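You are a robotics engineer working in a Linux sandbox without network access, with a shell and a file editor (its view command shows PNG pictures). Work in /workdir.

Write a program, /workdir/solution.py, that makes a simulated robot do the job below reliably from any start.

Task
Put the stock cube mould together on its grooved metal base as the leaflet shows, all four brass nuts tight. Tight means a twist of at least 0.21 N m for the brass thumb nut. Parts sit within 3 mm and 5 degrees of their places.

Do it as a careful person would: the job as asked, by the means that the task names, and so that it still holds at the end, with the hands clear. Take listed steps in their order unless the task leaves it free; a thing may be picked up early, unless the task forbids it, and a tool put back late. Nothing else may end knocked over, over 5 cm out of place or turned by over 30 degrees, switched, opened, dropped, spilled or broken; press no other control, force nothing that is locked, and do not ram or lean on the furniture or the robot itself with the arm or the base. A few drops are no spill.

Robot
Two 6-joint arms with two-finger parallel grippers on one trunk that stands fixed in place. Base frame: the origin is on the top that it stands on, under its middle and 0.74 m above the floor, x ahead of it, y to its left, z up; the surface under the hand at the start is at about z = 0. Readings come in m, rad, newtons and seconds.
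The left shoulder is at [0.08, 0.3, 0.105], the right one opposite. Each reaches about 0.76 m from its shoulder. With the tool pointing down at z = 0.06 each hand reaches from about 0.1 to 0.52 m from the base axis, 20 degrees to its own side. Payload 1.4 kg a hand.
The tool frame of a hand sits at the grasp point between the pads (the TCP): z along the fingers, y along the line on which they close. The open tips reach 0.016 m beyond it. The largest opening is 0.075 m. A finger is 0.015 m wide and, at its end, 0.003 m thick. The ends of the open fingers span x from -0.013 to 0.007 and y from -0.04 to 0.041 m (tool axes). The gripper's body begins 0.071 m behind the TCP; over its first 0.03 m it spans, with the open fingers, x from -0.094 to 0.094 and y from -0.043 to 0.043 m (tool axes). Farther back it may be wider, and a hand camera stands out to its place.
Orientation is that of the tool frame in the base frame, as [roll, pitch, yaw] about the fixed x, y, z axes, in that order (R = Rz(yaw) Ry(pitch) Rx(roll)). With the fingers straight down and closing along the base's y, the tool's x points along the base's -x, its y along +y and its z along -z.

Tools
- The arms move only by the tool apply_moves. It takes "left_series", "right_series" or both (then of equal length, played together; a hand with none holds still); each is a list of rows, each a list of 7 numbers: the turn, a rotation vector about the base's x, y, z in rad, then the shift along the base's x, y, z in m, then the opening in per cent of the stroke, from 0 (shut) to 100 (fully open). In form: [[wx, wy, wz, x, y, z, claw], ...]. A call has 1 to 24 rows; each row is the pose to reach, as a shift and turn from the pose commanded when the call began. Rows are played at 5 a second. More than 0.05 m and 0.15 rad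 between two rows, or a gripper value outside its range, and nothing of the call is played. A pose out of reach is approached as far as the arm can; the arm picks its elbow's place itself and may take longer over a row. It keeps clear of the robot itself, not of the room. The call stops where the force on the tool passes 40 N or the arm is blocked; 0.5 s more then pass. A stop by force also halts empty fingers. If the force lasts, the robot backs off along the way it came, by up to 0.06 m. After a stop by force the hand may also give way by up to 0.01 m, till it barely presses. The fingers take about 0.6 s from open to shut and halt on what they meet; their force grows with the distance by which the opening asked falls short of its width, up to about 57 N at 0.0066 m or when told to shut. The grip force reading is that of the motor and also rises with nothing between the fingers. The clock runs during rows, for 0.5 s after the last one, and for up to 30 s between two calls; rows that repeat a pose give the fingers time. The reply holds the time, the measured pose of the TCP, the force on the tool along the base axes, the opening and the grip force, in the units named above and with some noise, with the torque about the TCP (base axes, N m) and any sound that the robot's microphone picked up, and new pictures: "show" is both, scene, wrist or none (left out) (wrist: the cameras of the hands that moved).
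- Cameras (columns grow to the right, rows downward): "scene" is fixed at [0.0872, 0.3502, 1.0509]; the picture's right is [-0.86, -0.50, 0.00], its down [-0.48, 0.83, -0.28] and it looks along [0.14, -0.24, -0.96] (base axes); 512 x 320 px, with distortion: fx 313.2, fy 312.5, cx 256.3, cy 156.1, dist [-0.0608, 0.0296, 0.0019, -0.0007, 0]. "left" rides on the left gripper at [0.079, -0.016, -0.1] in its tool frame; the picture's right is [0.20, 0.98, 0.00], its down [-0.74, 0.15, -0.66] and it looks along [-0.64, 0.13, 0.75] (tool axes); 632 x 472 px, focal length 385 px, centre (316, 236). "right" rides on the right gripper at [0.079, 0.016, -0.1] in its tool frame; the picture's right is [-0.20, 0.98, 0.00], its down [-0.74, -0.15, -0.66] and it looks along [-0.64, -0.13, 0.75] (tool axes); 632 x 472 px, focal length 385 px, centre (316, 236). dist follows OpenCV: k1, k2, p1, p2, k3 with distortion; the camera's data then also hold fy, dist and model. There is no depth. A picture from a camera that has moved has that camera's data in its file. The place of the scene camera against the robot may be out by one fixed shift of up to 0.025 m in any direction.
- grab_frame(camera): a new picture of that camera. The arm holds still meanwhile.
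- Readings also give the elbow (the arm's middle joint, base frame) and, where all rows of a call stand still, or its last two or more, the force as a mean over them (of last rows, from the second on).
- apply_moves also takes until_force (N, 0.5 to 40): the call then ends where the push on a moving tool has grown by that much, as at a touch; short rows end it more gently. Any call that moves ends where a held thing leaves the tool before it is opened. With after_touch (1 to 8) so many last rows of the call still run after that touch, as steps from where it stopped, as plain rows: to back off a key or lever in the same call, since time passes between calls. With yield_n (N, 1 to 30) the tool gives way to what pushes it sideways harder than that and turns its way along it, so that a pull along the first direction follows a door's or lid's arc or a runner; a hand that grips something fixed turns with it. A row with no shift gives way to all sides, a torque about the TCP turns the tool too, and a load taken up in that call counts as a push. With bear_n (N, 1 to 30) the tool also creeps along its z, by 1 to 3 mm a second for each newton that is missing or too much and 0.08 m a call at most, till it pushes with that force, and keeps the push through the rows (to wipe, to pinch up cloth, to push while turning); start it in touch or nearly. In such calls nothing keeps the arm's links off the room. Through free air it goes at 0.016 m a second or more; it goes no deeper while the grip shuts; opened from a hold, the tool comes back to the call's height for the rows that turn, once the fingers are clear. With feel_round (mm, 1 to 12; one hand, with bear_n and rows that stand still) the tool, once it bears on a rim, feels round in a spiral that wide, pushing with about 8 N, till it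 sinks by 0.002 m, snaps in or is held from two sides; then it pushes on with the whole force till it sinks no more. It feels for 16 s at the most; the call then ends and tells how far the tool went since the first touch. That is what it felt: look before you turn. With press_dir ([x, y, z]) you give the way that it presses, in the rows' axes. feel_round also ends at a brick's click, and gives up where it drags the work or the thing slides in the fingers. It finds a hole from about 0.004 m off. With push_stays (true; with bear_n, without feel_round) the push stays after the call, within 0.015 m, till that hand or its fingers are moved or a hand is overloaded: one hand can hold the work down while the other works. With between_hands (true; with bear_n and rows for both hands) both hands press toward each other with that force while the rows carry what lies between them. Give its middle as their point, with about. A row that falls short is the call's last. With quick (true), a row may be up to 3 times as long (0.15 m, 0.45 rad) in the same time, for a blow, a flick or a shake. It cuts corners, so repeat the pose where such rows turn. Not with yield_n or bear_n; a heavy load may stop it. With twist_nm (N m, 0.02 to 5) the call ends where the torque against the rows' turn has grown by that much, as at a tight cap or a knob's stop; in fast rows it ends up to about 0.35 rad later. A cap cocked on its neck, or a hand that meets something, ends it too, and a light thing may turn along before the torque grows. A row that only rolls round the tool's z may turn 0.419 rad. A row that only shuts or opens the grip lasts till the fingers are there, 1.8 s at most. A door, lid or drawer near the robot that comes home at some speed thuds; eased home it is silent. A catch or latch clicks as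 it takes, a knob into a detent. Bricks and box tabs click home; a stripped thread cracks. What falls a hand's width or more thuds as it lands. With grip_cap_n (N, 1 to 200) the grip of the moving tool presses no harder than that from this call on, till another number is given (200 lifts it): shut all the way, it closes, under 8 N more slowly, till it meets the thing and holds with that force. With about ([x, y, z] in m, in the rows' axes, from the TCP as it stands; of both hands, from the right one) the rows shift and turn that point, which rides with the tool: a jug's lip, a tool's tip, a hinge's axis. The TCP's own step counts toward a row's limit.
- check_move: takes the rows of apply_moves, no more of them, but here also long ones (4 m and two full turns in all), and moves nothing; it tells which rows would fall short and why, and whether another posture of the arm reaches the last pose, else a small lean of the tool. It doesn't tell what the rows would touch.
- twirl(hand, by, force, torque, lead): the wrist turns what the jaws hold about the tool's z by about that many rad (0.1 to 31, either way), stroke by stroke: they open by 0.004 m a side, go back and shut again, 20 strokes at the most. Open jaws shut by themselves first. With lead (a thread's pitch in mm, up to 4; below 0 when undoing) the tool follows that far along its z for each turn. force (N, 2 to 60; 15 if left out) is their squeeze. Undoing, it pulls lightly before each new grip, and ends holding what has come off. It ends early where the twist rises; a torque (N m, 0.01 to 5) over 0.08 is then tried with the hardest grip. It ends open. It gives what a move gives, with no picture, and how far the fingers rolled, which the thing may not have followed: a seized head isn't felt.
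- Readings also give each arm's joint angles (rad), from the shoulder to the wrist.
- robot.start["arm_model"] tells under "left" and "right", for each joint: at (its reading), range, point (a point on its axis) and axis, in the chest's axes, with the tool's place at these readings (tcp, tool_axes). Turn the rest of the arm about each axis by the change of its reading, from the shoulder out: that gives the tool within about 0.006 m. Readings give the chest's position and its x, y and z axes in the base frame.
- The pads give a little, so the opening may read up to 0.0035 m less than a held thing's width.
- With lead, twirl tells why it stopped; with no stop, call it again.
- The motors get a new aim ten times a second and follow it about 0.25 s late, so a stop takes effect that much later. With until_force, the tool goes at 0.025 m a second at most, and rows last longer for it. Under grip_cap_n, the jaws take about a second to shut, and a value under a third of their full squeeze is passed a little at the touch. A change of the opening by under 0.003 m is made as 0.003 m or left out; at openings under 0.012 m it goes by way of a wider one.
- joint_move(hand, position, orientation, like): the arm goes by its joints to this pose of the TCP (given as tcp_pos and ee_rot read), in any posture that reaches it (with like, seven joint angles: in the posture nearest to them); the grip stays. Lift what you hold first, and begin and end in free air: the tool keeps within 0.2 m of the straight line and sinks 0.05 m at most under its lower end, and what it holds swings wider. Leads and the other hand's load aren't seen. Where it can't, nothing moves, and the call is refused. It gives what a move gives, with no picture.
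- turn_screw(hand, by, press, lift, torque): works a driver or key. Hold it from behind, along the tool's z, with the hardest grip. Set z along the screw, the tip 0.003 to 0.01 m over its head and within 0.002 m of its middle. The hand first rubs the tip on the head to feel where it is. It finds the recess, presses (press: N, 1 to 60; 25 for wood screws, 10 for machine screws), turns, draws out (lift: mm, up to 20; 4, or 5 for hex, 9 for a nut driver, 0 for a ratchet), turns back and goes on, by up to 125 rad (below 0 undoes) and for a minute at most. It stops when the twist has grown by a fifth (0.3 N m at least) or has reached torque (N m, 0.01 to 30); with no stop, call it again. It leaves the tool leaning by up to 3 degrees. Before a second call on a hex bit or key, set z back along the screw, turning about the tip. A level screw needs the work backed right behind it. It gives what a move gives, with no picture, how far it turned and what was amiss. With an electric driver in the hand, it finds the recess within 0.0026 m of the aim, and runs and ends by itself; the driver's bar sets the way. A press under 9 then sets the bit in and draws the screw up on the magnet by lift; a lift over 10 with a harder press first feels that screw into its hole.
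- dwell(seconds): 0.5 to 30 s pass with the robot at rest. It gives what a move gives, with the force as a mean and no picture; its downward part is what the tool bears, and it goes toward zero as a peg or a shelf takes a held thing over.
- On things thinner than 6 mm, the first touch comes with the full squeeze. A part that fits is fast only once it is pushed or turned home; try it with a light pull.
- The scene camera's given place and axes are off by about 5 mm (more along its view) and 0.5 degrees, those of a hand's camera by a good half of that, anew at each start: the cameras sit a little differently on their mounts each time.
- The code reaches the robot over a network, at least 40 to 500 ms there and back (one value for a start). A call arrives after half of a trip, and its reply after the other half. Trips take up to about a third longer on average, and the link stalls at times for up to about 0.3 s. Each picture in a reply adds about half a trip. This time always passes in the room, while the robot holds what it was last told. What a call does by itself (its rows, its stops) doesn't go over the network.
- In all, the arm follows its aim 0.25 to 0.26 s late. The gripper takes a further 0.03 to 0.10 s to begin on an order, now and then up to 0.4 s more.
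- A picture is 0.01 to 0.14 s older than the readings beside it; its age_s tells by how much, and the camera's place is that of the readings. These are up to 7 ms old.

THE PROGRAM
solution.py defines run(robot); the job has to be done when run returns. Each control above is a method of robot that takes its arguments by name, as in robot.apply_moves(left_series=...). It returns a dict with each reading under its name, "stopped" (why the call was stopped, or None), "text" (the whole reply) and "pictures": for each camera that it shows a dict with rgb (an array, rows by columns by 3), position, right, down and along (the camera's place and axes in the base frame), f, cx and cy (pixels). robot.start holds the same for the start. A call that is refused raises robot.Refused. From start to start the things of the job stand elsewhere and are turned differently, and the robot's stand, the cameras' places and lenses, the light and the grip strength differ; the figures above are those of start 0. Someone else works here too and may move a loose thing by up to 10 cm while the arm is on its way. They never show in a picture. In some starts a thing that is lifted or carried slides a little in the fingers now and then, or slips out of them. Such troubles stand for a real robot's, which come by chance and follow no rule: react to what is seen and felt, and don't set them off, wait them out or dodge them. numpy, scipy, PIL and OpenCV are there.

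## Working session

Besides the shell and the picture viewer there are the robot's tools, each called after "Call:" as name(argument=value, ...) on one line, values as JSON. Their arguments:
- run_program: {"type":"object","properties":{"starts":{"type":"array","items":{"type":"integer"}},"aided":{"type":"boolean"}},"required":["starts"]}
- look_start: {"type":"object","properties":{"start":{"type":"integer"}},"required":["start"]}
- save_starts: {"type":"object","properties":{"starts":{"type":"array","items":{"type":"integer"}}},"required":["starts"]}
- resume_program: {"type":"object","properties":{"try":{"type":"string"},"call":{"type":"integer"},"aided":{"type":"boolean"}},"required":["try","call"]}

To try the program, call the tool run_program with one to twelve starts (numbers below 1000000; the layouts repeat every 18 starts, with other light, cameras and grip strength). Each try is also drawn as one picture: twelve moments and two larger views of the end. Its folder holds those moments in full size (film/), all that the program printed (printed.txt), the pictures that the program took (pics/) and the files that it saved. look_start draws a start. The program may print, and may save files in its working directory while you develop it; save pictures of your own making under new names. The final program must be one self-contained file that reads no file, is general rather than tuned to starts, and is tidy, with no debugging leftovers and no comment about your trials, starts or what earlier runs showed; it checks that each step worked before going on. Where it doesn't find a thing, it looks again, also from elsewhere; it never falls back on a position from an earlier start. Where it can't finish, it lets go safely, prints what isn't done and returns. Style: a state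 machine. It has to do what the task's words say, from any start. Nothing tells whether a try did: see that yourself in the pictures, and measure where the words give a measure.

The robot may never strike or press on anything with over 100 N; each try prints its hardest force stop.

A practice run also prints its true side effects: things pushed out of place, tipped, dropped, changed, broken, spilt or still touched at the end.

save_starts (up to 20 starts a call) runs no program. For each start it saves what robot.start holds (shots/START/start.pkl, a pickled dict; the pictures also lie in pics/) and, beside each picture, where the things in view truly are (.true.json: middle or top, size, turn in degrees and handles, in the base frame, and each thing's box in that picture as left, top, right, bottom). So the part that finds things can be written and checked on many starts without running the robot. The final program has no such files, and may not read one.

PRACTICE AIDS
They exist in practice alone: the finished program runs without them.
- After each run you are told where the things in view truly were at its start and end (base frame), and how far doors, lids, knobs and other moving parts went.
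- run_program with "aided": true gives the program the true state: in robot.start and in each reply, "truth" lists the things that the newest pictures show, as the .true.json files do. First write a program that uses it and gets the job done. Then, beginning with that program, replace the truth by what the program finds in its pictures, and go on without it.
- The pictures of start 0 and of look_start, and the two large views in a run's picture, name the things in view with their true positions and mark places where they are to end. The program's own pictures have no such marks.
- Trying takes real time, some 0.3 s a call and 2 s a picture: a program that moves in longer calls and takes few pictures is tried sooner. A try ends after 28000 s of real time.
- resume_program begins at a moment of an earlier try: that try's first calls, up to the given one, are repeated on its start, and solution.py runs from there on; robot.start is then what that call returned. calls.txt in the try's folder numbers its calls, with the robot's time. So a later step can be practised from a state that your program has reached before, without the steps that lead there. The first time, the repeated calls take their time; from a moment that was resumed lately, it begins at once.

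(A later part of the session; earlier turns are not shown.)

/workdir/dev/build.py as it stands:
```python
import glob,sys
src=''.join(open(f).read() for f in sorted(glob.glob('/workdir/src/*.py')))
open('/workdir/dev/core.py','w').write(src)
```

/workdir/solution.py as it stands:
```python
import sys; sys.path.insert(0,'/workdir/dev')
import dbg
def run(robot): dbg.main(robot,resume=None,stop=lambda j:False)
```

```bash
cd /workdir; python3 dev/build.py; cp dev/core.py solution.py; rm -rf dev/src_031; cp -r src dev/src_031; grep -n "PLAN\|SETBACK\|STROKES\|BARRED" runs/031_start316/dbg.txt | sed 's/array//g; s/  */ /g' | cut -c1-170 | tail -36; grep -n "PLAN\|SETBACK\|BARRED" runs/031_start319/dbg.txt | sed 's/array//g; s/  */ /g' | cut -c1-170 | tail -22
```

```text
761:[500] PLAN (0.66, 'right', 'bar#5', 'tilt', 0.1, ([0., 0., 4.]), 'seat', '', '', ([-60., 0., 54.])) 1.4s
823:[542] PLAN (1.26, 'right', 'bar#4', 'tilt', 0.3, ([0., 0., 4.]), 'seat', '', '', ([60., 0., 54.])) 0.9s
969:[642] SETBACK the bar doesn't go home
976:[644] PLAN (1.93, 'right', 'bar#4', 'tilt', 0.3, ([0., 0., 4.]), 'seat', '', '', ([60., 0., 54.])) 0.1s
1099:[722] SETBACK the bar doesn't go home
1106:[724] PLAN (3.04, 'right', 'bar#4', 'tilt', 0.3, ([0., 0., 4.]), 'seat', '', '', ([60., 0., 54.])) 0.1s
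1217:[792] SETBACK the bar doesn't go home
1224:[794] PLAN (2.12, 'right', 'bar#4', 'tilt', 0.3, ([0., 0., 4.]), 'RELAY', '', '', ([200., 30., 0.])) 3.0s
1245:[805] PLAN (0.91, 'left', 'bar#4', 'tilt', 0.3, ([0., 0., 4.]), 'seat', '', '', ([60., 0., 54.])) 0.3s
1352:[885] PLAN (0.26, 'right', 'nut#6', 'tilt', 0.0, ([0., 0., 5.]), 'seat', '', '', ([-60., 80., 73.])) 1.2s
1394:[916] PLAN (0.3, 'right', 'nut#9', 'tilt', 0.2, ([0., 0., 5.]), 'seat', '', '', ([60., 80., 73.])) 0.9s
1438:[949] PLAN (0.37, 'right', 'nut#8', 'tilt', 0.4, ([0., 0., 5.]), 'seat', '', '', ([-60., -80., 73.])) 0.6s
1513:[1000] PLAN (0.57, 'right', 'nut#7', 'tilt', 0.4, ([0., 0., 5.]), 'seat', '', '', ([ 60., -80., 73.])) 0.2s
1517:[1002] SETBACK the nut has been moved
1523:[1004] BARRED right 6 [ 186.2 -301.1 17.4] -3
1524:[1005] BARRED right 6 [ 186.2 -301.1 17.4] -3
1525:[1006] BARRED right 6 [ 186.2 -301.1 17.4] -3
1526:[1007] BARRED right 6 [ 188.2 -301.9 17.4] -6
1527:[1008] BARRED right 6 [ 188.2 -301.9 17.4] -6
1528:[1009] BARRED right 6 [ 188.2 -301.9 17.4] -6
1529:[1011] PLAN (2.28, 'right', 'nut#7', 'tilt', 0.0, ([0., 0., 5.]), 'RELAY', '', '', ([200., -30., 0.])) 5.2s
1561:[1032] PLAN (0.47, 'right', 'nut#7', 'tilt', 0.5, ([0., 0., 5.]), 'seat', '', '', ([ 60., -80., 73.])) 0.3s
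1612:[1071] STROKES right tilt 0.2 span 2.6 0.5s
1720:[1171] STROKES right tilt 0.0 span 3.2 0.7s
1821:[1261] STROKES right tilt 0.5 span 2.2 0.4s
1974:[1441] SETBACK right arm: stopped in row 5 (right hand): the held thing left the tool; the commanded pose is now the measured one
1981:[1444] STROKES left tilt 0.6 span 1.6 0.4s
2016:[1474] STROKES left tilt 0.1 span 3.2 0.9s
2128:[1559] STROKES right tilt 0.2 span 2.8 0.5s
2188:[1599] STROKES right tilt 0.0 span 3.2 0.8s
2233:[1628] STROKES right tilt 0.4 span 2.0 0.4s
2316:[1692] STROKES left tilt 0.1 span 3.2 1.0s
2344:[1709] STROKES right tilt 0.2 span 2.8 0.5s
2363:[1723] STROKES right tilt 0.0 span 3.2 0.8s
2383:[1737] STROKES right tilt 0.4 span 2.0 0.4s
2402:[1752] STROKES left tilt 0.1 span 3.2 1.0s
87:[49] PLAN (0.26, 'left', 'long slat#10', 'tilt', 0.0, ([ 0., 0., 20.]), 'seat', '', '', ([ 0., 45., 12.])) 1.4s
123:[71] PLAN (0.27, 'left', 'long slat#11', 'tilt', 0.0, ([ 0., 0., 20.]), 'seat', '', '', ([ 0., 15., 12.])) 2.0s
190:[125] PLAN (0.47, 'left', 'long slat#12', 'tilt', 0.0, ([ 0., 0., 20.]), 'seat', '', '', ([ 0., -15., 12.])) 2.4s
226:[147] PLAN (1.28, 'left', 'long slat#13', 'tilt', 0.0, ([60., 0., 20.]), 'seat', '', '', ([ 0., -45., 12.])) 1.9s
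259:[167] PLAN (0.76, 'left', 'cross slat#17', 'tilt', 0.1, ([-1.9, 0. , 19. ]), 'seat', '', '', ([75., 0., 20.])) 0.4s
302:[194] PLAN (0.74, 'left', 'cross slat#16', 'tilt', 0.0, ([-3., 0., 19.]), 'seat', '', '', ([45., 0., 20.])) 0.6s
347:[222] PLAN (0.74, 'left', 'cross slat#18', 'tilt', 0.0, ([-3., 0., 19.]), 'seat', '', '', ([15., 0., 20.])) 0.3s
393:[252] PLAN (0.74, 'left', 'cross slat#15', 'tilt', 0.0, ([-3., 0., 19.]), 'seat', '', '', ([-15., 0., 20.])) 0.5s
438:[281] PLAN (0.75, 'left', 'cross slat#19', 'tilt', 0.1, ([-1.9, 0. , 19. ]), 'seat', '', '', ([-45., 0., 20.])) 0.2s
489:[314] PLAN (0.75, 'left', 'cross slat#14', 'tilt', 0.0, ([-3., 0., 19.]), 'seat', '', '', ([-75., 0., 20.])) 0.2s
540:[347] PLAN (0.33, 'right', 'lid#1', 'tilt', 0.0, ([ 0., 0., 16.]), 'seat', '', '', ([ 0., 0., 41.])) 0.1s
593:[387] PLAN (0.61, 'right', 'bar#5', 'tilt', 0.1, ([0., 0., 4.]), 'seat', '', '', ([60., 0., 54.])) 1.7s
636:[416] PLAN (0.69, 'right', 'bar#4', 'tilt', 0.2, ([0., 0., 4.]), 'seat', '', '', ([-60., 0., 54.])) 0.4s
680:[443] PLAN (0.26, 'right', 'nut#6', 'tilt', 0.0, ([0., 0., 5.]), 'seat', '', '', ([60., 80., 73.])) 1.8s
721:[473] PLAN (0.31, 'right', 'nut#7', 'tilt', 0.0, ([0., 0., 5.]), 'seat', '', '', ([-60., 80., 73.])) 3.0s
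761:[506] PLAN (1.33, 'left', 'nut#9', 'tilt', 0.0, ([0., 0., 5.]), 'seat', '', '', ([-60., -80., 73.])) 2.3s
764:[511] SETBACK left arm: row 16 (row 16: the arm would meet the other arm; short by 0.018 m and 0.052 rad)
769:[512] PLAN (1.51, 'left', 'nut#9', 'tilt', 0.0, ([0., 0., 5.]), 'seat', '', '', ([-60., -80., 73.])) 1.7s
806:[538] PLAN (1.83, 'right', 'nut#8', 'tilt', -0.4, ([0., 0., 5.]), 'seat', '', '', ([ 60., -80., 73.])) 1.3s
```

```bash
cd /workdir && ls && ls dev && wc -l solution.py src/*.py && diff -rq src dev/src_031; cmp solution.py dev/core.py && echo same
```

```text
dev
pics
runs
shots
solution.py
src
start0
__pycache__
a.png
af.py
arm_028_start220.pkl
arm_028_start222.pkl
arm_028_start223.pkl
arm_028_start226.pkl
arm_028_start232.pkl
arm_028_start233.pkl
b.png
bar.pkl
bar.png
base.pkl
base.png
bench.py
build.py
coll.pkl
core.py
crack.pkl
crack.png
db.py
dbg.py
drop.py
drops.py
dv.py
ed.py
es.py
ex.py
exp.py
ext.py
f1.py
fitarm.py
geo.py
h_left.png
h_scene.png
hs.py
ins.py
kin.py
lay.py
lead.py
lg.sh
lid.pkl
lid.png
lrack.pkl
lrack.png
m0.png
m1.png
meet.py
mk.sh
mkbench.py
mont.py
montage.py
ms.py
n13.py
nf.py
pb.py
pd.py
pf.py
pg.py
ph.py
pl.py
pq.py
pr.py
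pr2.py
pr3.py
pr4.py
pr5.py
pr6.py
pr7.py
pr8.py
probe.py
probe2.py
probes_48213623.pkl
probes_48806254.pkl
prof.py
rc.py
reach.py
rec.py
rh.py
rp.py
sh.py
sl.py
sl2.py
smoke.py
src_020
src_022
src_025
src_026
src_028
src_031
sv.py
t1.py
t2.py
t3.py
t4.py
t5.py
t6.py
t7.py
t8.py
t9.py
truths.py
tw.py
u1.py
u2.py
u3.py
u4.py
u5.py
u6.py
unused.py
v1.py
v2.py
vis.py
  2555 solution.py
   124 src/00_head.py
   252 src/10_shapes.py
   125 src/20_picture.py
   358 src/30_belief.py
   391 src/40_arm.py
   116 src/50_table.py
   106 src/55_hunt.py
   253 src/60_plan.py
   430 src/70_bench.py
   137 src/74_fit.py
    78 src/76_screw.py
   185 src/80_job.py
  5110 total
same
```

```bash
cd /workdir && cat src/00_head.py src/40_arm.py
```

```text
"""Puts the stock cube mould together: long slats, cross slats, lid, clamp bars, thumb nuts.

The arms are soft and their readings are off, so every part is steered by the hand cameras. Edge
models of the parts are fitted to the pictures, and one Kalman filter keeps the poses of all parts
together with the errors of the arms and the cameras. The job itself is the state machine in Job.
"""
import collections
import contextlib
import functools
import itertools

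import cv2
import numpy as np
from scipy.spatial.transform import Rotation

SIDES = ("left", "right")
EX, EY, EZ = np.eye(3)


class Setback(Exception):
    """A step did not work out."""


class OutOfReach(Setback):
    """An arm can't get to a pose."""


class Lost(Setback):
    """A part isn't where it was thought to be."""

    def __init__(self, part):
        super().__init__(f"the {part.kind} isn't where it was")
        self.part = part


# ----------------------------------------------------------------------------------------------
# Poses (4 x 4 matrices) and twists (shift first, then turn)
# ----------------------------------------------------------------------------------------------

def skew(v):
    return np.array([[0, -v[2], v[1]], [v[2], 0, -v[0]], [-v[1], v[0], 0]])


def turn(w):
    angle = np.sqrt(w[0] ** 2 + w[1] ** 2 + w[2] ** 2)
    if angle < 1e-12:
        return np.eye(3)
    k = skew(w) / angle
    return np.eye(3) + np.sin(angle) * k + (1 - np.cos(angle)) * k @ k


def turn_of(R):
    v = 0.5 * np.array([R[2, 1] - R[1, 2], R[0, 2] - R[2, 0], R[1, 0] - R[0, 1]])
    sine, cosine = np.linalg.norm(v), (np.trace(R) - 1) / 2
    if cosine < -0.9:
        return Rotation.from_matrix(R).as_rotvec()
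    return v if sine < 1e-9 else v * np.arctan2(sine, cosine) / sine


def pose(R, p):
    T = np.eye(4)
    T[:3, :3], T[:3, 3] = R, p
    return T


def inverse(T):
    return pose(T[:3, :3].T, -T[:3, :3].T @ T[:3, 3])


def flat(x=0.0, y=0.0, z=0.0, yaw=0.0):
    return pose(turn(EZ * yaw), (x, y, z))


def step(twist):
    return pose(turn(twist[3:]), twist[:3])


def twist_of(T):
    return np.r_[T[:3, 3], turn_of(T[:3, :3])]


def adjoint(T):
    A = np.zeros((6, 6))
    A[:3, :3] = A[3:, 3:] = T[:3, :3]
    A[:3, 3:] = skew(T[:3, 3]) @ T[:3, :3]
    return A


def apply(T, points):
    return np.asarray(points) @ T[:3, :3].T + T[:3, 3]


def shifted(T, shift):
    return pose(T[:3, :3], T[:3, 3] + shift)


def raised(T, height):
    return shifted(T, EZ * height)


def yaw_of(T):
    return np.arctan2(-T[0, 1], T[1, 1])


def wrap(angle, period=2 * np.pi):
    return (angle + period / 2) % period - period / 2


def tool_down(point, yaw=0.0, tilt=0.0):
    """Fingers down with the camera looking along yaw; tilt leans the wrist back toward the camera."""
    return pose(turn(EZ * yaw) @ turn(-EY * tilt) @ np.diag([-1.0, 1.0, -1.0]), point)


def tilt_of(T):
    return np.arccos(np.clip(T[2, 2], -1, 1))


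def apart(A, B):
    return np.linalg.norm(A[:2, 3] - B[:2, 3])


def orthonormal(R):
    u, _, vt = np.linalg.svd(R)
    return u @ vt


# ----------------------------------------------------------------------------------------------
# The arms: kinematics, their errors, and the moves that the robot is asked for
# ----------------------------------------------------------------------------------------------

JOINTS = [0, 1, 3, 4, 5, 6]
STROKE = 0.075
FLIP = np.diag([-1.0, 1.0, -1.0])
# For each joint: how far its command must lead to overcome friction, its backlash (rad), its spring (N m / rad).
DEAD_BAND = np.array([0.006, 0.0115, 0.0095, 0.0105, 0.01, 0.0065])
BACKLASH = np.array([0.0023, 0.0, 0.0, 0.0007, 0.002, 0.0007])
STIFFNESS = np.array([90.0, 95.0, 95.0, 10.0, 11.0, 10.0])
PLAY = spread(0.0012, 0.004)
PARKED = 1.35
# The robot as the left arm meets it, in rods (two ends and a radius): the mast and its foot, two plates, two shoulders.
RODS = np.array([(0, 0, 0.1, -0.18, 0, 0.5, 0.018), (0, 0, -0.01, 0, 0, 0, 0.064),
                 (0.06, 0.229, 0, 0.06, 0.371, 0, 0.056), (0.06, -0.229, 0, 0.06, -0.371, 0, 0.056),
                 (0.06, 0.3, 0, 0.06, 0.3, 0.13, 0.043), (0.06, -0.3, 0, 0.06, -0.3, 0.37, 0.055)])
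AMPLE = 0.04


def row_between(A, B, claw):
    return [*turn_of(B[:3, :3] @ A[:3, :3].T).tolist(), *(B[:3, 3] - A[:3, 3]).tolist(), float(claw)]


class Chain:
    """A turning base, three pitch joints in one plane, a sideways wrist and a roll."""

    def __init__(self, start, side):
        model = start["arm_model"][side]
        q, self.range = np.array(model["at"])[JOINTS], np.array(model["range"])[JOINTS]
        point, axis = np.array(model["point"])[JOINTS] + start["chest position"], np.array(model["axis"])[JOINTS]
        self.foot = point[0] * (1, 1, 0)
        self.sign = np.sign(axis[0, 2])
        outward = np.cross(axis[1], EZ)
        wrist = point[4] + axis[4] * (axis[4] @ (point[5] - point[4]))
        plane = np.array([[(p - self.foot) @ outward, p[2]] for p in (point[1], point[2], point[3], wrist)])
        links = np.diff(plane, axis=0)
        self.shoulder, self.lengths = plane[0], np.linalg.norm(links, axis=1)
        self.bends = wrap(np.arctan2(links[:, 0], links[:, 1]) - np.cumsum(q[1:4]))
        self.reach = np.array(model["tool_axes"]) @ (np.array(model["tcp"]) + start["chest position"] - wrist)

    def forward(self, q):
        """The tool's pose, and a point on and the direction of each joint's axis."""
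        heading = turn(EZ * self.sign * q[0])
        angles = np.cumsum(q[1:4]) + self.bends
        plane = np.cumsum(np.r_[[self.shoulder], np.c_[np.sin(angles), np.cos(angles)] * self.lengths[:, None]], 0)
        points = self.foot + plane[:, :1] * heading[:, 0] + plane[:, 1:] * EZ
        pitched = heading @ turn(EY * (q[1:4].sum() - np.pi))
        leaned = pitched @ turn(-EX * self.sign * (q[4] - np.pi / 2))
        R = leaned @ turn(-EZ * self.sign * q[5]) @ FLIP
        axes = np.array([EZ * self.sign, *[heading[:, 1]] * 3, -self.sign * pitched[:, 0], -self.sign * leaned[:, 2]])
        return pose(R, points[3] + R @ self.reach), np.r_[[self.foot], points, points[3:]], axes

    def tool(self, q):
        return self.forward(q)[0]

    def solve(self, T):
        """The joint angles for a tool pose; out of reach, the elbow comes out straight."""
        wrist = T[:3, 3] - T[:3, :3] @ self.reach - self.foot
        heading = np.arctan2(wrist[1], wrist[0])
        R = turn(-EZ * heading) @ T[:3, :3] @ FLIP
        pitch, lean, roll = np.arctan2(R[0, 2], R[2, 2]), -np.arcsin(np.clip(R[1, 2], -1, 1)), np.arctan2(R[1, 0], R[1, 1])
        last = pitch + np.pi + self.bends[2]
        span = np.array([np.hypot(wrist[0], wrist[1]), wrist[2]]) - self.shoulder
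        span -= self.lengths[2] * np.array([np.sin(last), np.cos(last)])
        upper, lower = self.lengths[:2]
        cosine = (span @ span - upper ** 2 - lower ** 2) / (2 * upper * lower)
        elbow = np.arccos(np.clip(cosine, -1, 1))
        first = np.arctan2(span[0], span[1]) - np.arctan2(lower * np.sin(elbow), upper + lower * np.cos(elbow))
        q1 = first - self.bends[0]
        q2 = first + elbow - self.bends[1] - q1
        return np.array([self.sign * heading, q1, q2, pitch + np.pi - q1 - q2, np.pi / 2 - self.sign * lean, -self.sign * roll])

    def room(self, q):
        """The least angle that any joint has left, with a straight elbow counted as a limit."""
        return min((q - self.range[:, 0]).min(), (self.range[:, 1] - q).min(), (q[2] + self.bends[1] - self.bends[0] - 0.3) / 2)


class Hand:
    """One arm: where its tool truly is, as far as the filter knows, and how to send it somewhere."""

    def __init__(self, robot, belief, side):
        self.robot, self.belief, self.side = robot, belief, side
        self.chain = Chain(robot.start, side)
        self.outward = 1 if side == "left" else -1
        # Joint offsets (6), the stand's pose (6), sag of four joints (4), passing play at the tool (6).
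        self.errors = np.zeros(22)
        self.states = belief.enrol(self, 22)
        self.play_states = slice(self.states.stop - 6, self.states.stop)
        offsets, sags = (0.012, 0.015, 0.025, 0.04, 0.04, 0.045), (0.028, 0.03, 0.04, 0.03)
        belief.reset(self.states, np.r_[offsets, spread(0.004, 0.015), sags, PLAY])
        self.q, self.slack, self.friction = None, np.zeros(6), np.ones(6)
        self.held = self.grip = self.picture = None
        self.read(robot.start)
        self.command, self.claw = self.motors, 100.0
        self.camera = Frame(belief)
        self.camera.put(self, inverse(self.reading) @ Picture(robot.start["pictures"][side]).place, spread(0.0025, 0.004))
        self.fingers = Frame(belief)
        self.fingers.put(self, np.eye(4), spread(0.0001, 0.001))

    def nudge(self, change):
        self.errors = self.errors + change

    def save(self):
        return self.errors.copy()

    def restore(self, errors):
        self.errors = errors.copy()

    def loosen(self, deviation):
        self.belief.covariance[self.play_states, self.play_states] += np.diag(deviation ** 2)

    def levers(self, q):
        """For joints 1 to 4, about how hard the arm's weight turns them."""
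        T, points, axes = self.chain.forward(q)
        weight = (points[4] + T[:3, 3]) / 2
        return np.cross(weight - points[1:5], axes[1:5])[:, 2] - (0.3, 0.2, 0, 0)

    def bent(self, q):
        return q + self.errors[:6] + np.r_[0, self.errors[12:16] * self.levers(q), 0]

    def stand(self):
        foot = pose(np.eye(3), self.chain.foot)
        return foot @ step(self.errors[6:12]) @ inverse(foot)

    def pose_at(self, q):
        return self.stand() @ self.chain.tool(self.bent(q)) @ step(self.errors[16:])

    def pose(self):
        return self.pose_at(self.q)

    def sensitivity(self):
        _, points, axes = self.chain.forward(self.bent(self.q))
        joints = adjoint(self.stand()) @ np.c_[np.cross(points, axes), axes].T
        twists = np.zeros((6, STATES))
        twists[:, self.states] = np.c_[joints, adjoint(pose(np.eye(3), self.chain.foot)),
                                       joints[:, 1:5] * self.levers(self.q), adjoint(self.pose())]
        return twists

    def solve(self, T):
        """The joint readings at which the tool truly is at T, and the room that the joints have there."""
        bent = self.chain.solve(inverse(self.stand()) @ T @ inverse(step(self.errors[16:])))
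        q = 2 * bent - self.bent(bent - self.errors[:6]) - self.errors[:6]
        return q, self.chain.room(q)

    def fade(self, kept):
        """Keeps only a share of what is known about the play at the tool."""
        play, covariance = self.play_states, self.belief.covariance
        self.errors[16:] *= kept
        covariance[play, :] *= kept
        covariance[:, play] *= kept
        covariance[play, play] += np.diag((1 - kept ** 2) * PLAY ** 2)

    def recall(self, q):
        """Thinks of the arm as standing at other readings, to study a picture that was taken there."""
        if q is not self.q:
            self.q = q
            self.fade(0.0)

    def read(self, reply):
        """Takes in the readings of a reply. The play at the tool changes as the arm moves."""
        side = self.side
        reading = pose(Rotation.from_euler("xyz", reply[side + "_ee_rot"]).as_matrix(), reply[side + "_tcp_pos"])
        self.motors = (self.chain.solve(reading) + np.array(reply[side + "_joint angles"])[JOINTS]) / 2
        if self.q is None:
            self.q = self.motors
        else:
            self.q = np.clip(self.q, self.motors - BACKLASH, self.motors + BACKLASH)
            moved = twist_of(inverse(self.reading) @ reading)
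            self.fade(np.exp(-np.linalg.norm(moved[:3]) / 0.04 - np.linalg.norm(moved[3:]) / 0.3 - 0.15))
        self.reading, self.opening = reading, reply[side + "_opening"]
        self.force, self.torque = np.array(reply[side + "_force"]), np.array(reply[side + "_ft_torque"])

    def play(self, changes, claws=None, touch=False, speed=1.0, **options):
        """Plays changes of the joint commands, in as many rows as they need."""
        start, command = self.q, self.command
        limits = self.chain.range + (0.012, -0.012)
        changes = [np.clip(command + change, *limits.T) - command for change in changes]
        rows = [(command, self.chain.tool(command), self.claw)]
        for change, claw in zip(changes, claws or [self.claw] * len(changes)):
            before = rows[-1]
            for count in itertools.count(1):
                postures = np.linspace(before[0], command + change, count + 1)[1:]
                poses = [before[1], *map(self.chain.tool, postures)]
                gaps = np.array([twist_of(inverse(A) @ B) for A, B in zip(poses, poses[1:])])
                if max(np.linalg.norm(gaps[:, :3], axis=1).max() / 0.047, np.linalg.norm(gaps[:, 3:], axis=1).max() / 0.14,
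                       np.abs(postures[0] - before[0]).max() / 0.2) < speed:
                    break
            rows += [(q, T, claw) for q, T in zip(postures, poses[1:])]
        if np.abs(rows[-1][0] - rows[-2][0]).max() > 0.06:
            rows.append(rows[-1])
        if speed > 1:
            options["quick"] = True
        while len(rows) > 1:
            series = [row_between(rows[0][1], T, claw) for _, T, claw in rows[1:25]]
            reply = self.robot.apply_moves(**{self.side + "_series": series}, **options)
            self.read(reply)
            rows = rows[len(series):]
            self.command, _, self.claw = rows[0]
            short = next((why for what, why in reply.items() if "out of reach" in what), None)
            if reply["stopped"] or short:
                ends = np.where(self.motors < self.chain.range.mean(1), *self.chain.range.T)
                self.command = np.where(np.abs(ends - self.motors) < 0.03, ends, self.motors) if short else self.motors
                self.slack = self.command - self.motors
                raise (Setback if reply["stopped"] else OutOfReach)(f"{self.side} arm: {reply['stopped'] or short}")
        self.note_slack(start, changes, touch)
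        if not touch and np.abs(self.command - self.q - self.slack).max() > 0.035 and np.linalg.norm(self.force) > 12:
            self.slack = self.command - self.q
            self.relax()
            raise Setback(f"the {self.side} arm has met something")

    def note_slack(self, start, changes, touch):
        """Keeps track of how far each command now leads its joint, and learns the dead bands."""
        steps = np.diff([np.zeros(6), *changes], axis=0)
        last = np.zeros(6)
        for one in steps:
            last = np.where(one * last >= 0, last + one, np.where(np.abs(one) > 0.002, one, last))
        way, band, steady = np.sign(last), self.dead_band(self.q), np.abs(changes[-1] - last) < 0.002
        driven = ((np.abs(last) > 2.3 * band) | steady & ((self.q - start) * way > 0.003)) & (not touch)
        self.q = np.where(driven, self.motors - way * BACKLASH, self.q)
        grown = changes[-1] - (self.q - start)
        if np.abs(changes[-1]).max() < 0.4 and (np.abs(self.slack) < 1.5 * band).all():
            turned = driven & steady & (self.slack * way < -0.85 * band)
            self.friction += 0.15 * turned * (np.clip(self.friction * np.abs(grown) / band / 2, 0.4, 2.2) - self.friction)
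        self.slack = self.slack + grown
        if not touch:
            self.slack = np.where(driven, way * band, np.clip(self.slack, -1.4 * band, 1.4 * band))

    def dead_band(self, q):
        """How far each command has to lead before its joint moves; the shoulder sticks more at long reach."""
        return DEAD_BAND * self.friction * (1, 1 + 1.8 * self.levers(q)[0], 1, 1, 1, 1)

    def follow(self, path, claws=None, pushes=None, **options):
        """Goes through these joint readings; each command leads by what the joint's friction swallows.

        With pushes (a force at the tool for each row, base axes) it also leads by what the springs give.
        """
        changes, before, band = [], self.q, self.dead_band(path[-1])
        slack = np.clip(self.slack, -band, band)
        for k, q in enumerate(path):
            way = q - before
            slack = np.where(np.abs(way) > 0.0015, np.sign(way) * band, slack)
            spring = 0.0
            if pushes is not None:
                T, points, axes = self.chain.forward(q)
                spring = np.cross(axes, T[:3, 3] - points) @ pushes[k] / STIFFNESS
            changes.append(q - self.q + slack + spring - self.slack)
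            before = np.where(np.abs(way) > 0.0015, q, before)
        self.play(changes, claws, **options)

    def relax(self):
        """Takes back whatever push the arm has built up."""
        self.follow([self.q], touch=True)

    def trace(self, poses, **options):
        self.follow([self.posture(T) for T in poses], **options)

    def posture(self, T):
        """The joint readings for a pose; the tool leans outward or inward about its point if only that reaches it."""
        out = (T[:3, 3] - self.chain.foot) * (1, 1, 0)
        axis = np.cross(out, EZ) / np.linalg.norm(out)
        for lean in sorted(np.arange(45, -30 if np.linalg.norm(out) < 0.25 else -1, -1) * 0.02, key=abs):
            q, _ = self.solve(pose(turn(axis * lean) @ T[:3, :3], T[:3, 3]))
            roll = np.clip(q[5], *(self.chain.range[5] + (0.035, -0.035)))
            if abs(roll - q[5]) < 0.15 and self.chain.room(np.r_[q[:5], roll]) > 0.03:
                return np.r_[q[:5], roll]
        raise OutOfReach(f"the {self.side} arm can't reach {T[:3, 3].round(3)}")

    def leeway(self, q):
        """About how far the gripper, its camera and the forearm are from where the robot would halt them, to spare itself."""
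        T, joints, _ = self.chain.forward(q)
        mirror = np.array([1, self.outward, 1])
        balls = np.r_[apply(T, mirror * [(-0.033, 0, -0.069), (0.085, -0.02, -0.117)]), np.linspace(*joints[2:4], 7)] * mirror
        rods = np.r_[RODS, [[*joints[1] * mirror, *joints[2] * mirror, 0.035]]]
        along, off = rods[:, 3:6] - rods[:, :3], balls[:, None] - rods[:, :3]
        share = np.clip((off * along).sum(2) / (along ** 2).sum(1), 0, 1)
        gaps = np.linalg.norm(off - share[..., None] * along, axis=2) - rods[:, 6]
        return min(gaps[0].min() - 0.071, gaps[1].min() - 0.025, gaps[2:, 0].min() - 0.042)

    def exits(self, T, height):
        """Poses at a height over T from which to swing away. Near the robot they also lie to the side, the roomiest first."""
        if min(self.leeway(self.solve(raised(T, z))[0]) for z in (height / 2, height)) > AMPLE:
            return [raised(T, height)]
        options = []
        for distance, angle in [(0, 0), *itertools.product((0.03, 0.06, 0.1), np.linspace(-1.6, 1.6, 5))]:
            shift = turn(EZ * angle) @ (distance, 0, height)
            with contextlib.suppress(OutOfReach):
                leeways = np.array([self.leeway(self.posture(shifted(T, share * shift))) for share in (1, 0.6, 0.3)])
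                options.append((np.exp(-leeways / 0.02).sum() + 10 * distance, shifted(T, shift)))
        return [over for _, over in sorted(options, key=lambda option: option[0])[:3]]

    def barred(self, path, since=0):
        """Whether the robot says that it would halt the arm on a way through some joint readings, from one of them on."""
        if min(map(self.leeway, path)) > AMPLE:
            return False
        commands = path + np.sign(np.diff([self.q, *path], axis=0)) * self.dead_band(path[-1])
        here, stride = self.chain.tool(self.command), 1 + (len(path) - 1) // 24
        series = [row_between(here, self.chain.tool(q), self.claw) for q in commands[::-stride][::-1]]
        text = self.robot.check_move(**{self.side + "_series": series})["text"]
        return any(f"row {row + 1}: the arm would meet the robot's body" in text for row in range(since, len(series)))

    def can_work_at(self, T):
        """Whether the robot would let the hand come down to a pose, from straight ahead, and move a little there."""
        stops = [raised(T, 0.06), raised(T, 0.03), *(shifted(T, 0.003 * (side - EZ)) for side in (EX, EY, -EX, -EY))]
        for over in self.exits(stops[0], 0.04):
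            last = [self.posture(stop) for stop in (over, *stops)]
            ahead = np.r_[0, last[0][1:]]
            if not self.barred([*np.linspace(self.q, ahead, 7)[1:], *np.linspace(ahead, last[0], 7)[1:], *last[1:]], 6):
                return True
        return False

    def line(self, goal, pace=0.03):
        """Poses along the straight way from here to a goal."""
        here = self.pose()
        shift, spin = goal[:3, 3] - here[:3, 3], turn_of(goal[:3, :3] @ here[:3, :3].T)
        count = int(max(np.linalg.norm(shift) / pace, np.linalg.norm(spin) / 0.13)) + 1
        return [pose(turn(spin * k / count) @ here[:3, :3], here[:3, 3] + shift * k / count) for k in range(1, count + 1)]

    def go(self, goal, pace=0.025, **options):
        self.trace(self.line(goal, pace), **options)

    def points(self, opening=None):
        return gripper_points(self.claw * STROKE / 100 if opening is None else opening, self.camera.local[:3, 3])

    def loaded_points(self):
        if self.held is None:
            return self.points()
        return np.r_[self.points(self.opening), apply(self.held.local, self.held.shape.outline())]

    def miss(self, goal):
        """Shift and turn (base axes) that are still missing to a pose."""
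        here = self.pose()
        return np.r_[goal[:3, 3] - here[:3, 3], turn_of(goal[:3, :3] @ here[:3, :3].T)]

    def settle(self, goal, side=0.001, height=0.0015, lean=0.015, yaw=0.008, tries=3):
        """Corrects the pose until it is within these bounds of the goal; gives the number of moves made."""
        goal, bounds = self.pose_at(self.posture(goal)), np.array([side, side, height, lean, lean, yaw])
        for done in range(tries):
            miss = self.miss(goal)
            if (np.abs(miss) < bounds).all():
                return done
            T, points, axes = self.chain.forward(self.q)
            slopes = np.c_[np.cross(axes, T[:3, 3] - points), axes].T / bounds[:, None]
            options, leads = [], self.slack / self.dead_band(self.q)
            for moving in itertools.product((False, True), repeat=6):
                change = np.zeros(6)
                if any(moving):
                    change[list(moving)] = np.linalg.lstsq(slopes[:, list(moving)], miss / bounds, rcond=None)[0]
                reverses = np.abs(np.sign(change) - leads) * moving
                cost = np.sum((miss / bounds - slopes @ change) ** 2) + 0.15 * sum(moving) + 0.1 * reverses.sum()
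                options.append((cost, change))
            change = min(options, key=lambda option: option[0])[1]
            if not change.any():
                return done
            self.follow([np.clip(self.q + change, *self.chain.range.T)])
        return tries

    def stance(self, heading, radius=0.14, spin=0.0):
        """A pose high over the table, at a heading counted from straight ahead toward the arm's own side."""
        heading *= self.outward
        return tool_down(self.chain.foot + (radius * np.cos(heading), radius * np.sin(heading), 0.15), heading + spin)

    def parked(self):
        return raised(self.stance(PARKED, 0.22), 0.06)

    def heading_to(self, T):
        return np.arctan2(T[1, 3] - self.chain.foot[1], T[0, 3] - self.chain.foot[0])

    def open_to(self, width, rows=1, **options):
        claw = float(np.clip(100 * width / STROKE, 0, 100))
        self.play([np.zeros(6)] * rows, [claw] * rows, touch=True, **options)

    def look(self):
        """A new picture of the hand's camera, with the gripper taken out of it."""
        reply = self.robot.apply_moves(**{self.side + "_series": [[0.0] * 6 + [self.claw]]}, show="wrist")
        before = self.q
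        self.read(reply)
        self.slack = self.slack - (self.q - before)
        picture = self.picture = Picture(reply["pictures"][self.side])
        picture.free[int(0.82 * picture.height):] = 0
        for hull in finger_hulls(self.opening):
            picture.block(apply(inverse(self.camera.local), hull), 5)
        return picture

    def calibrate(self, data):
        """Finds the camera's place on the hand from the fingers in its picture."""
        picture = Picture(data)
        self.fingers.shape = fingers_shape(self.opening)
        self.belief.observe(picture, self.camera, [self.fingers], [[self.fingers]])
```

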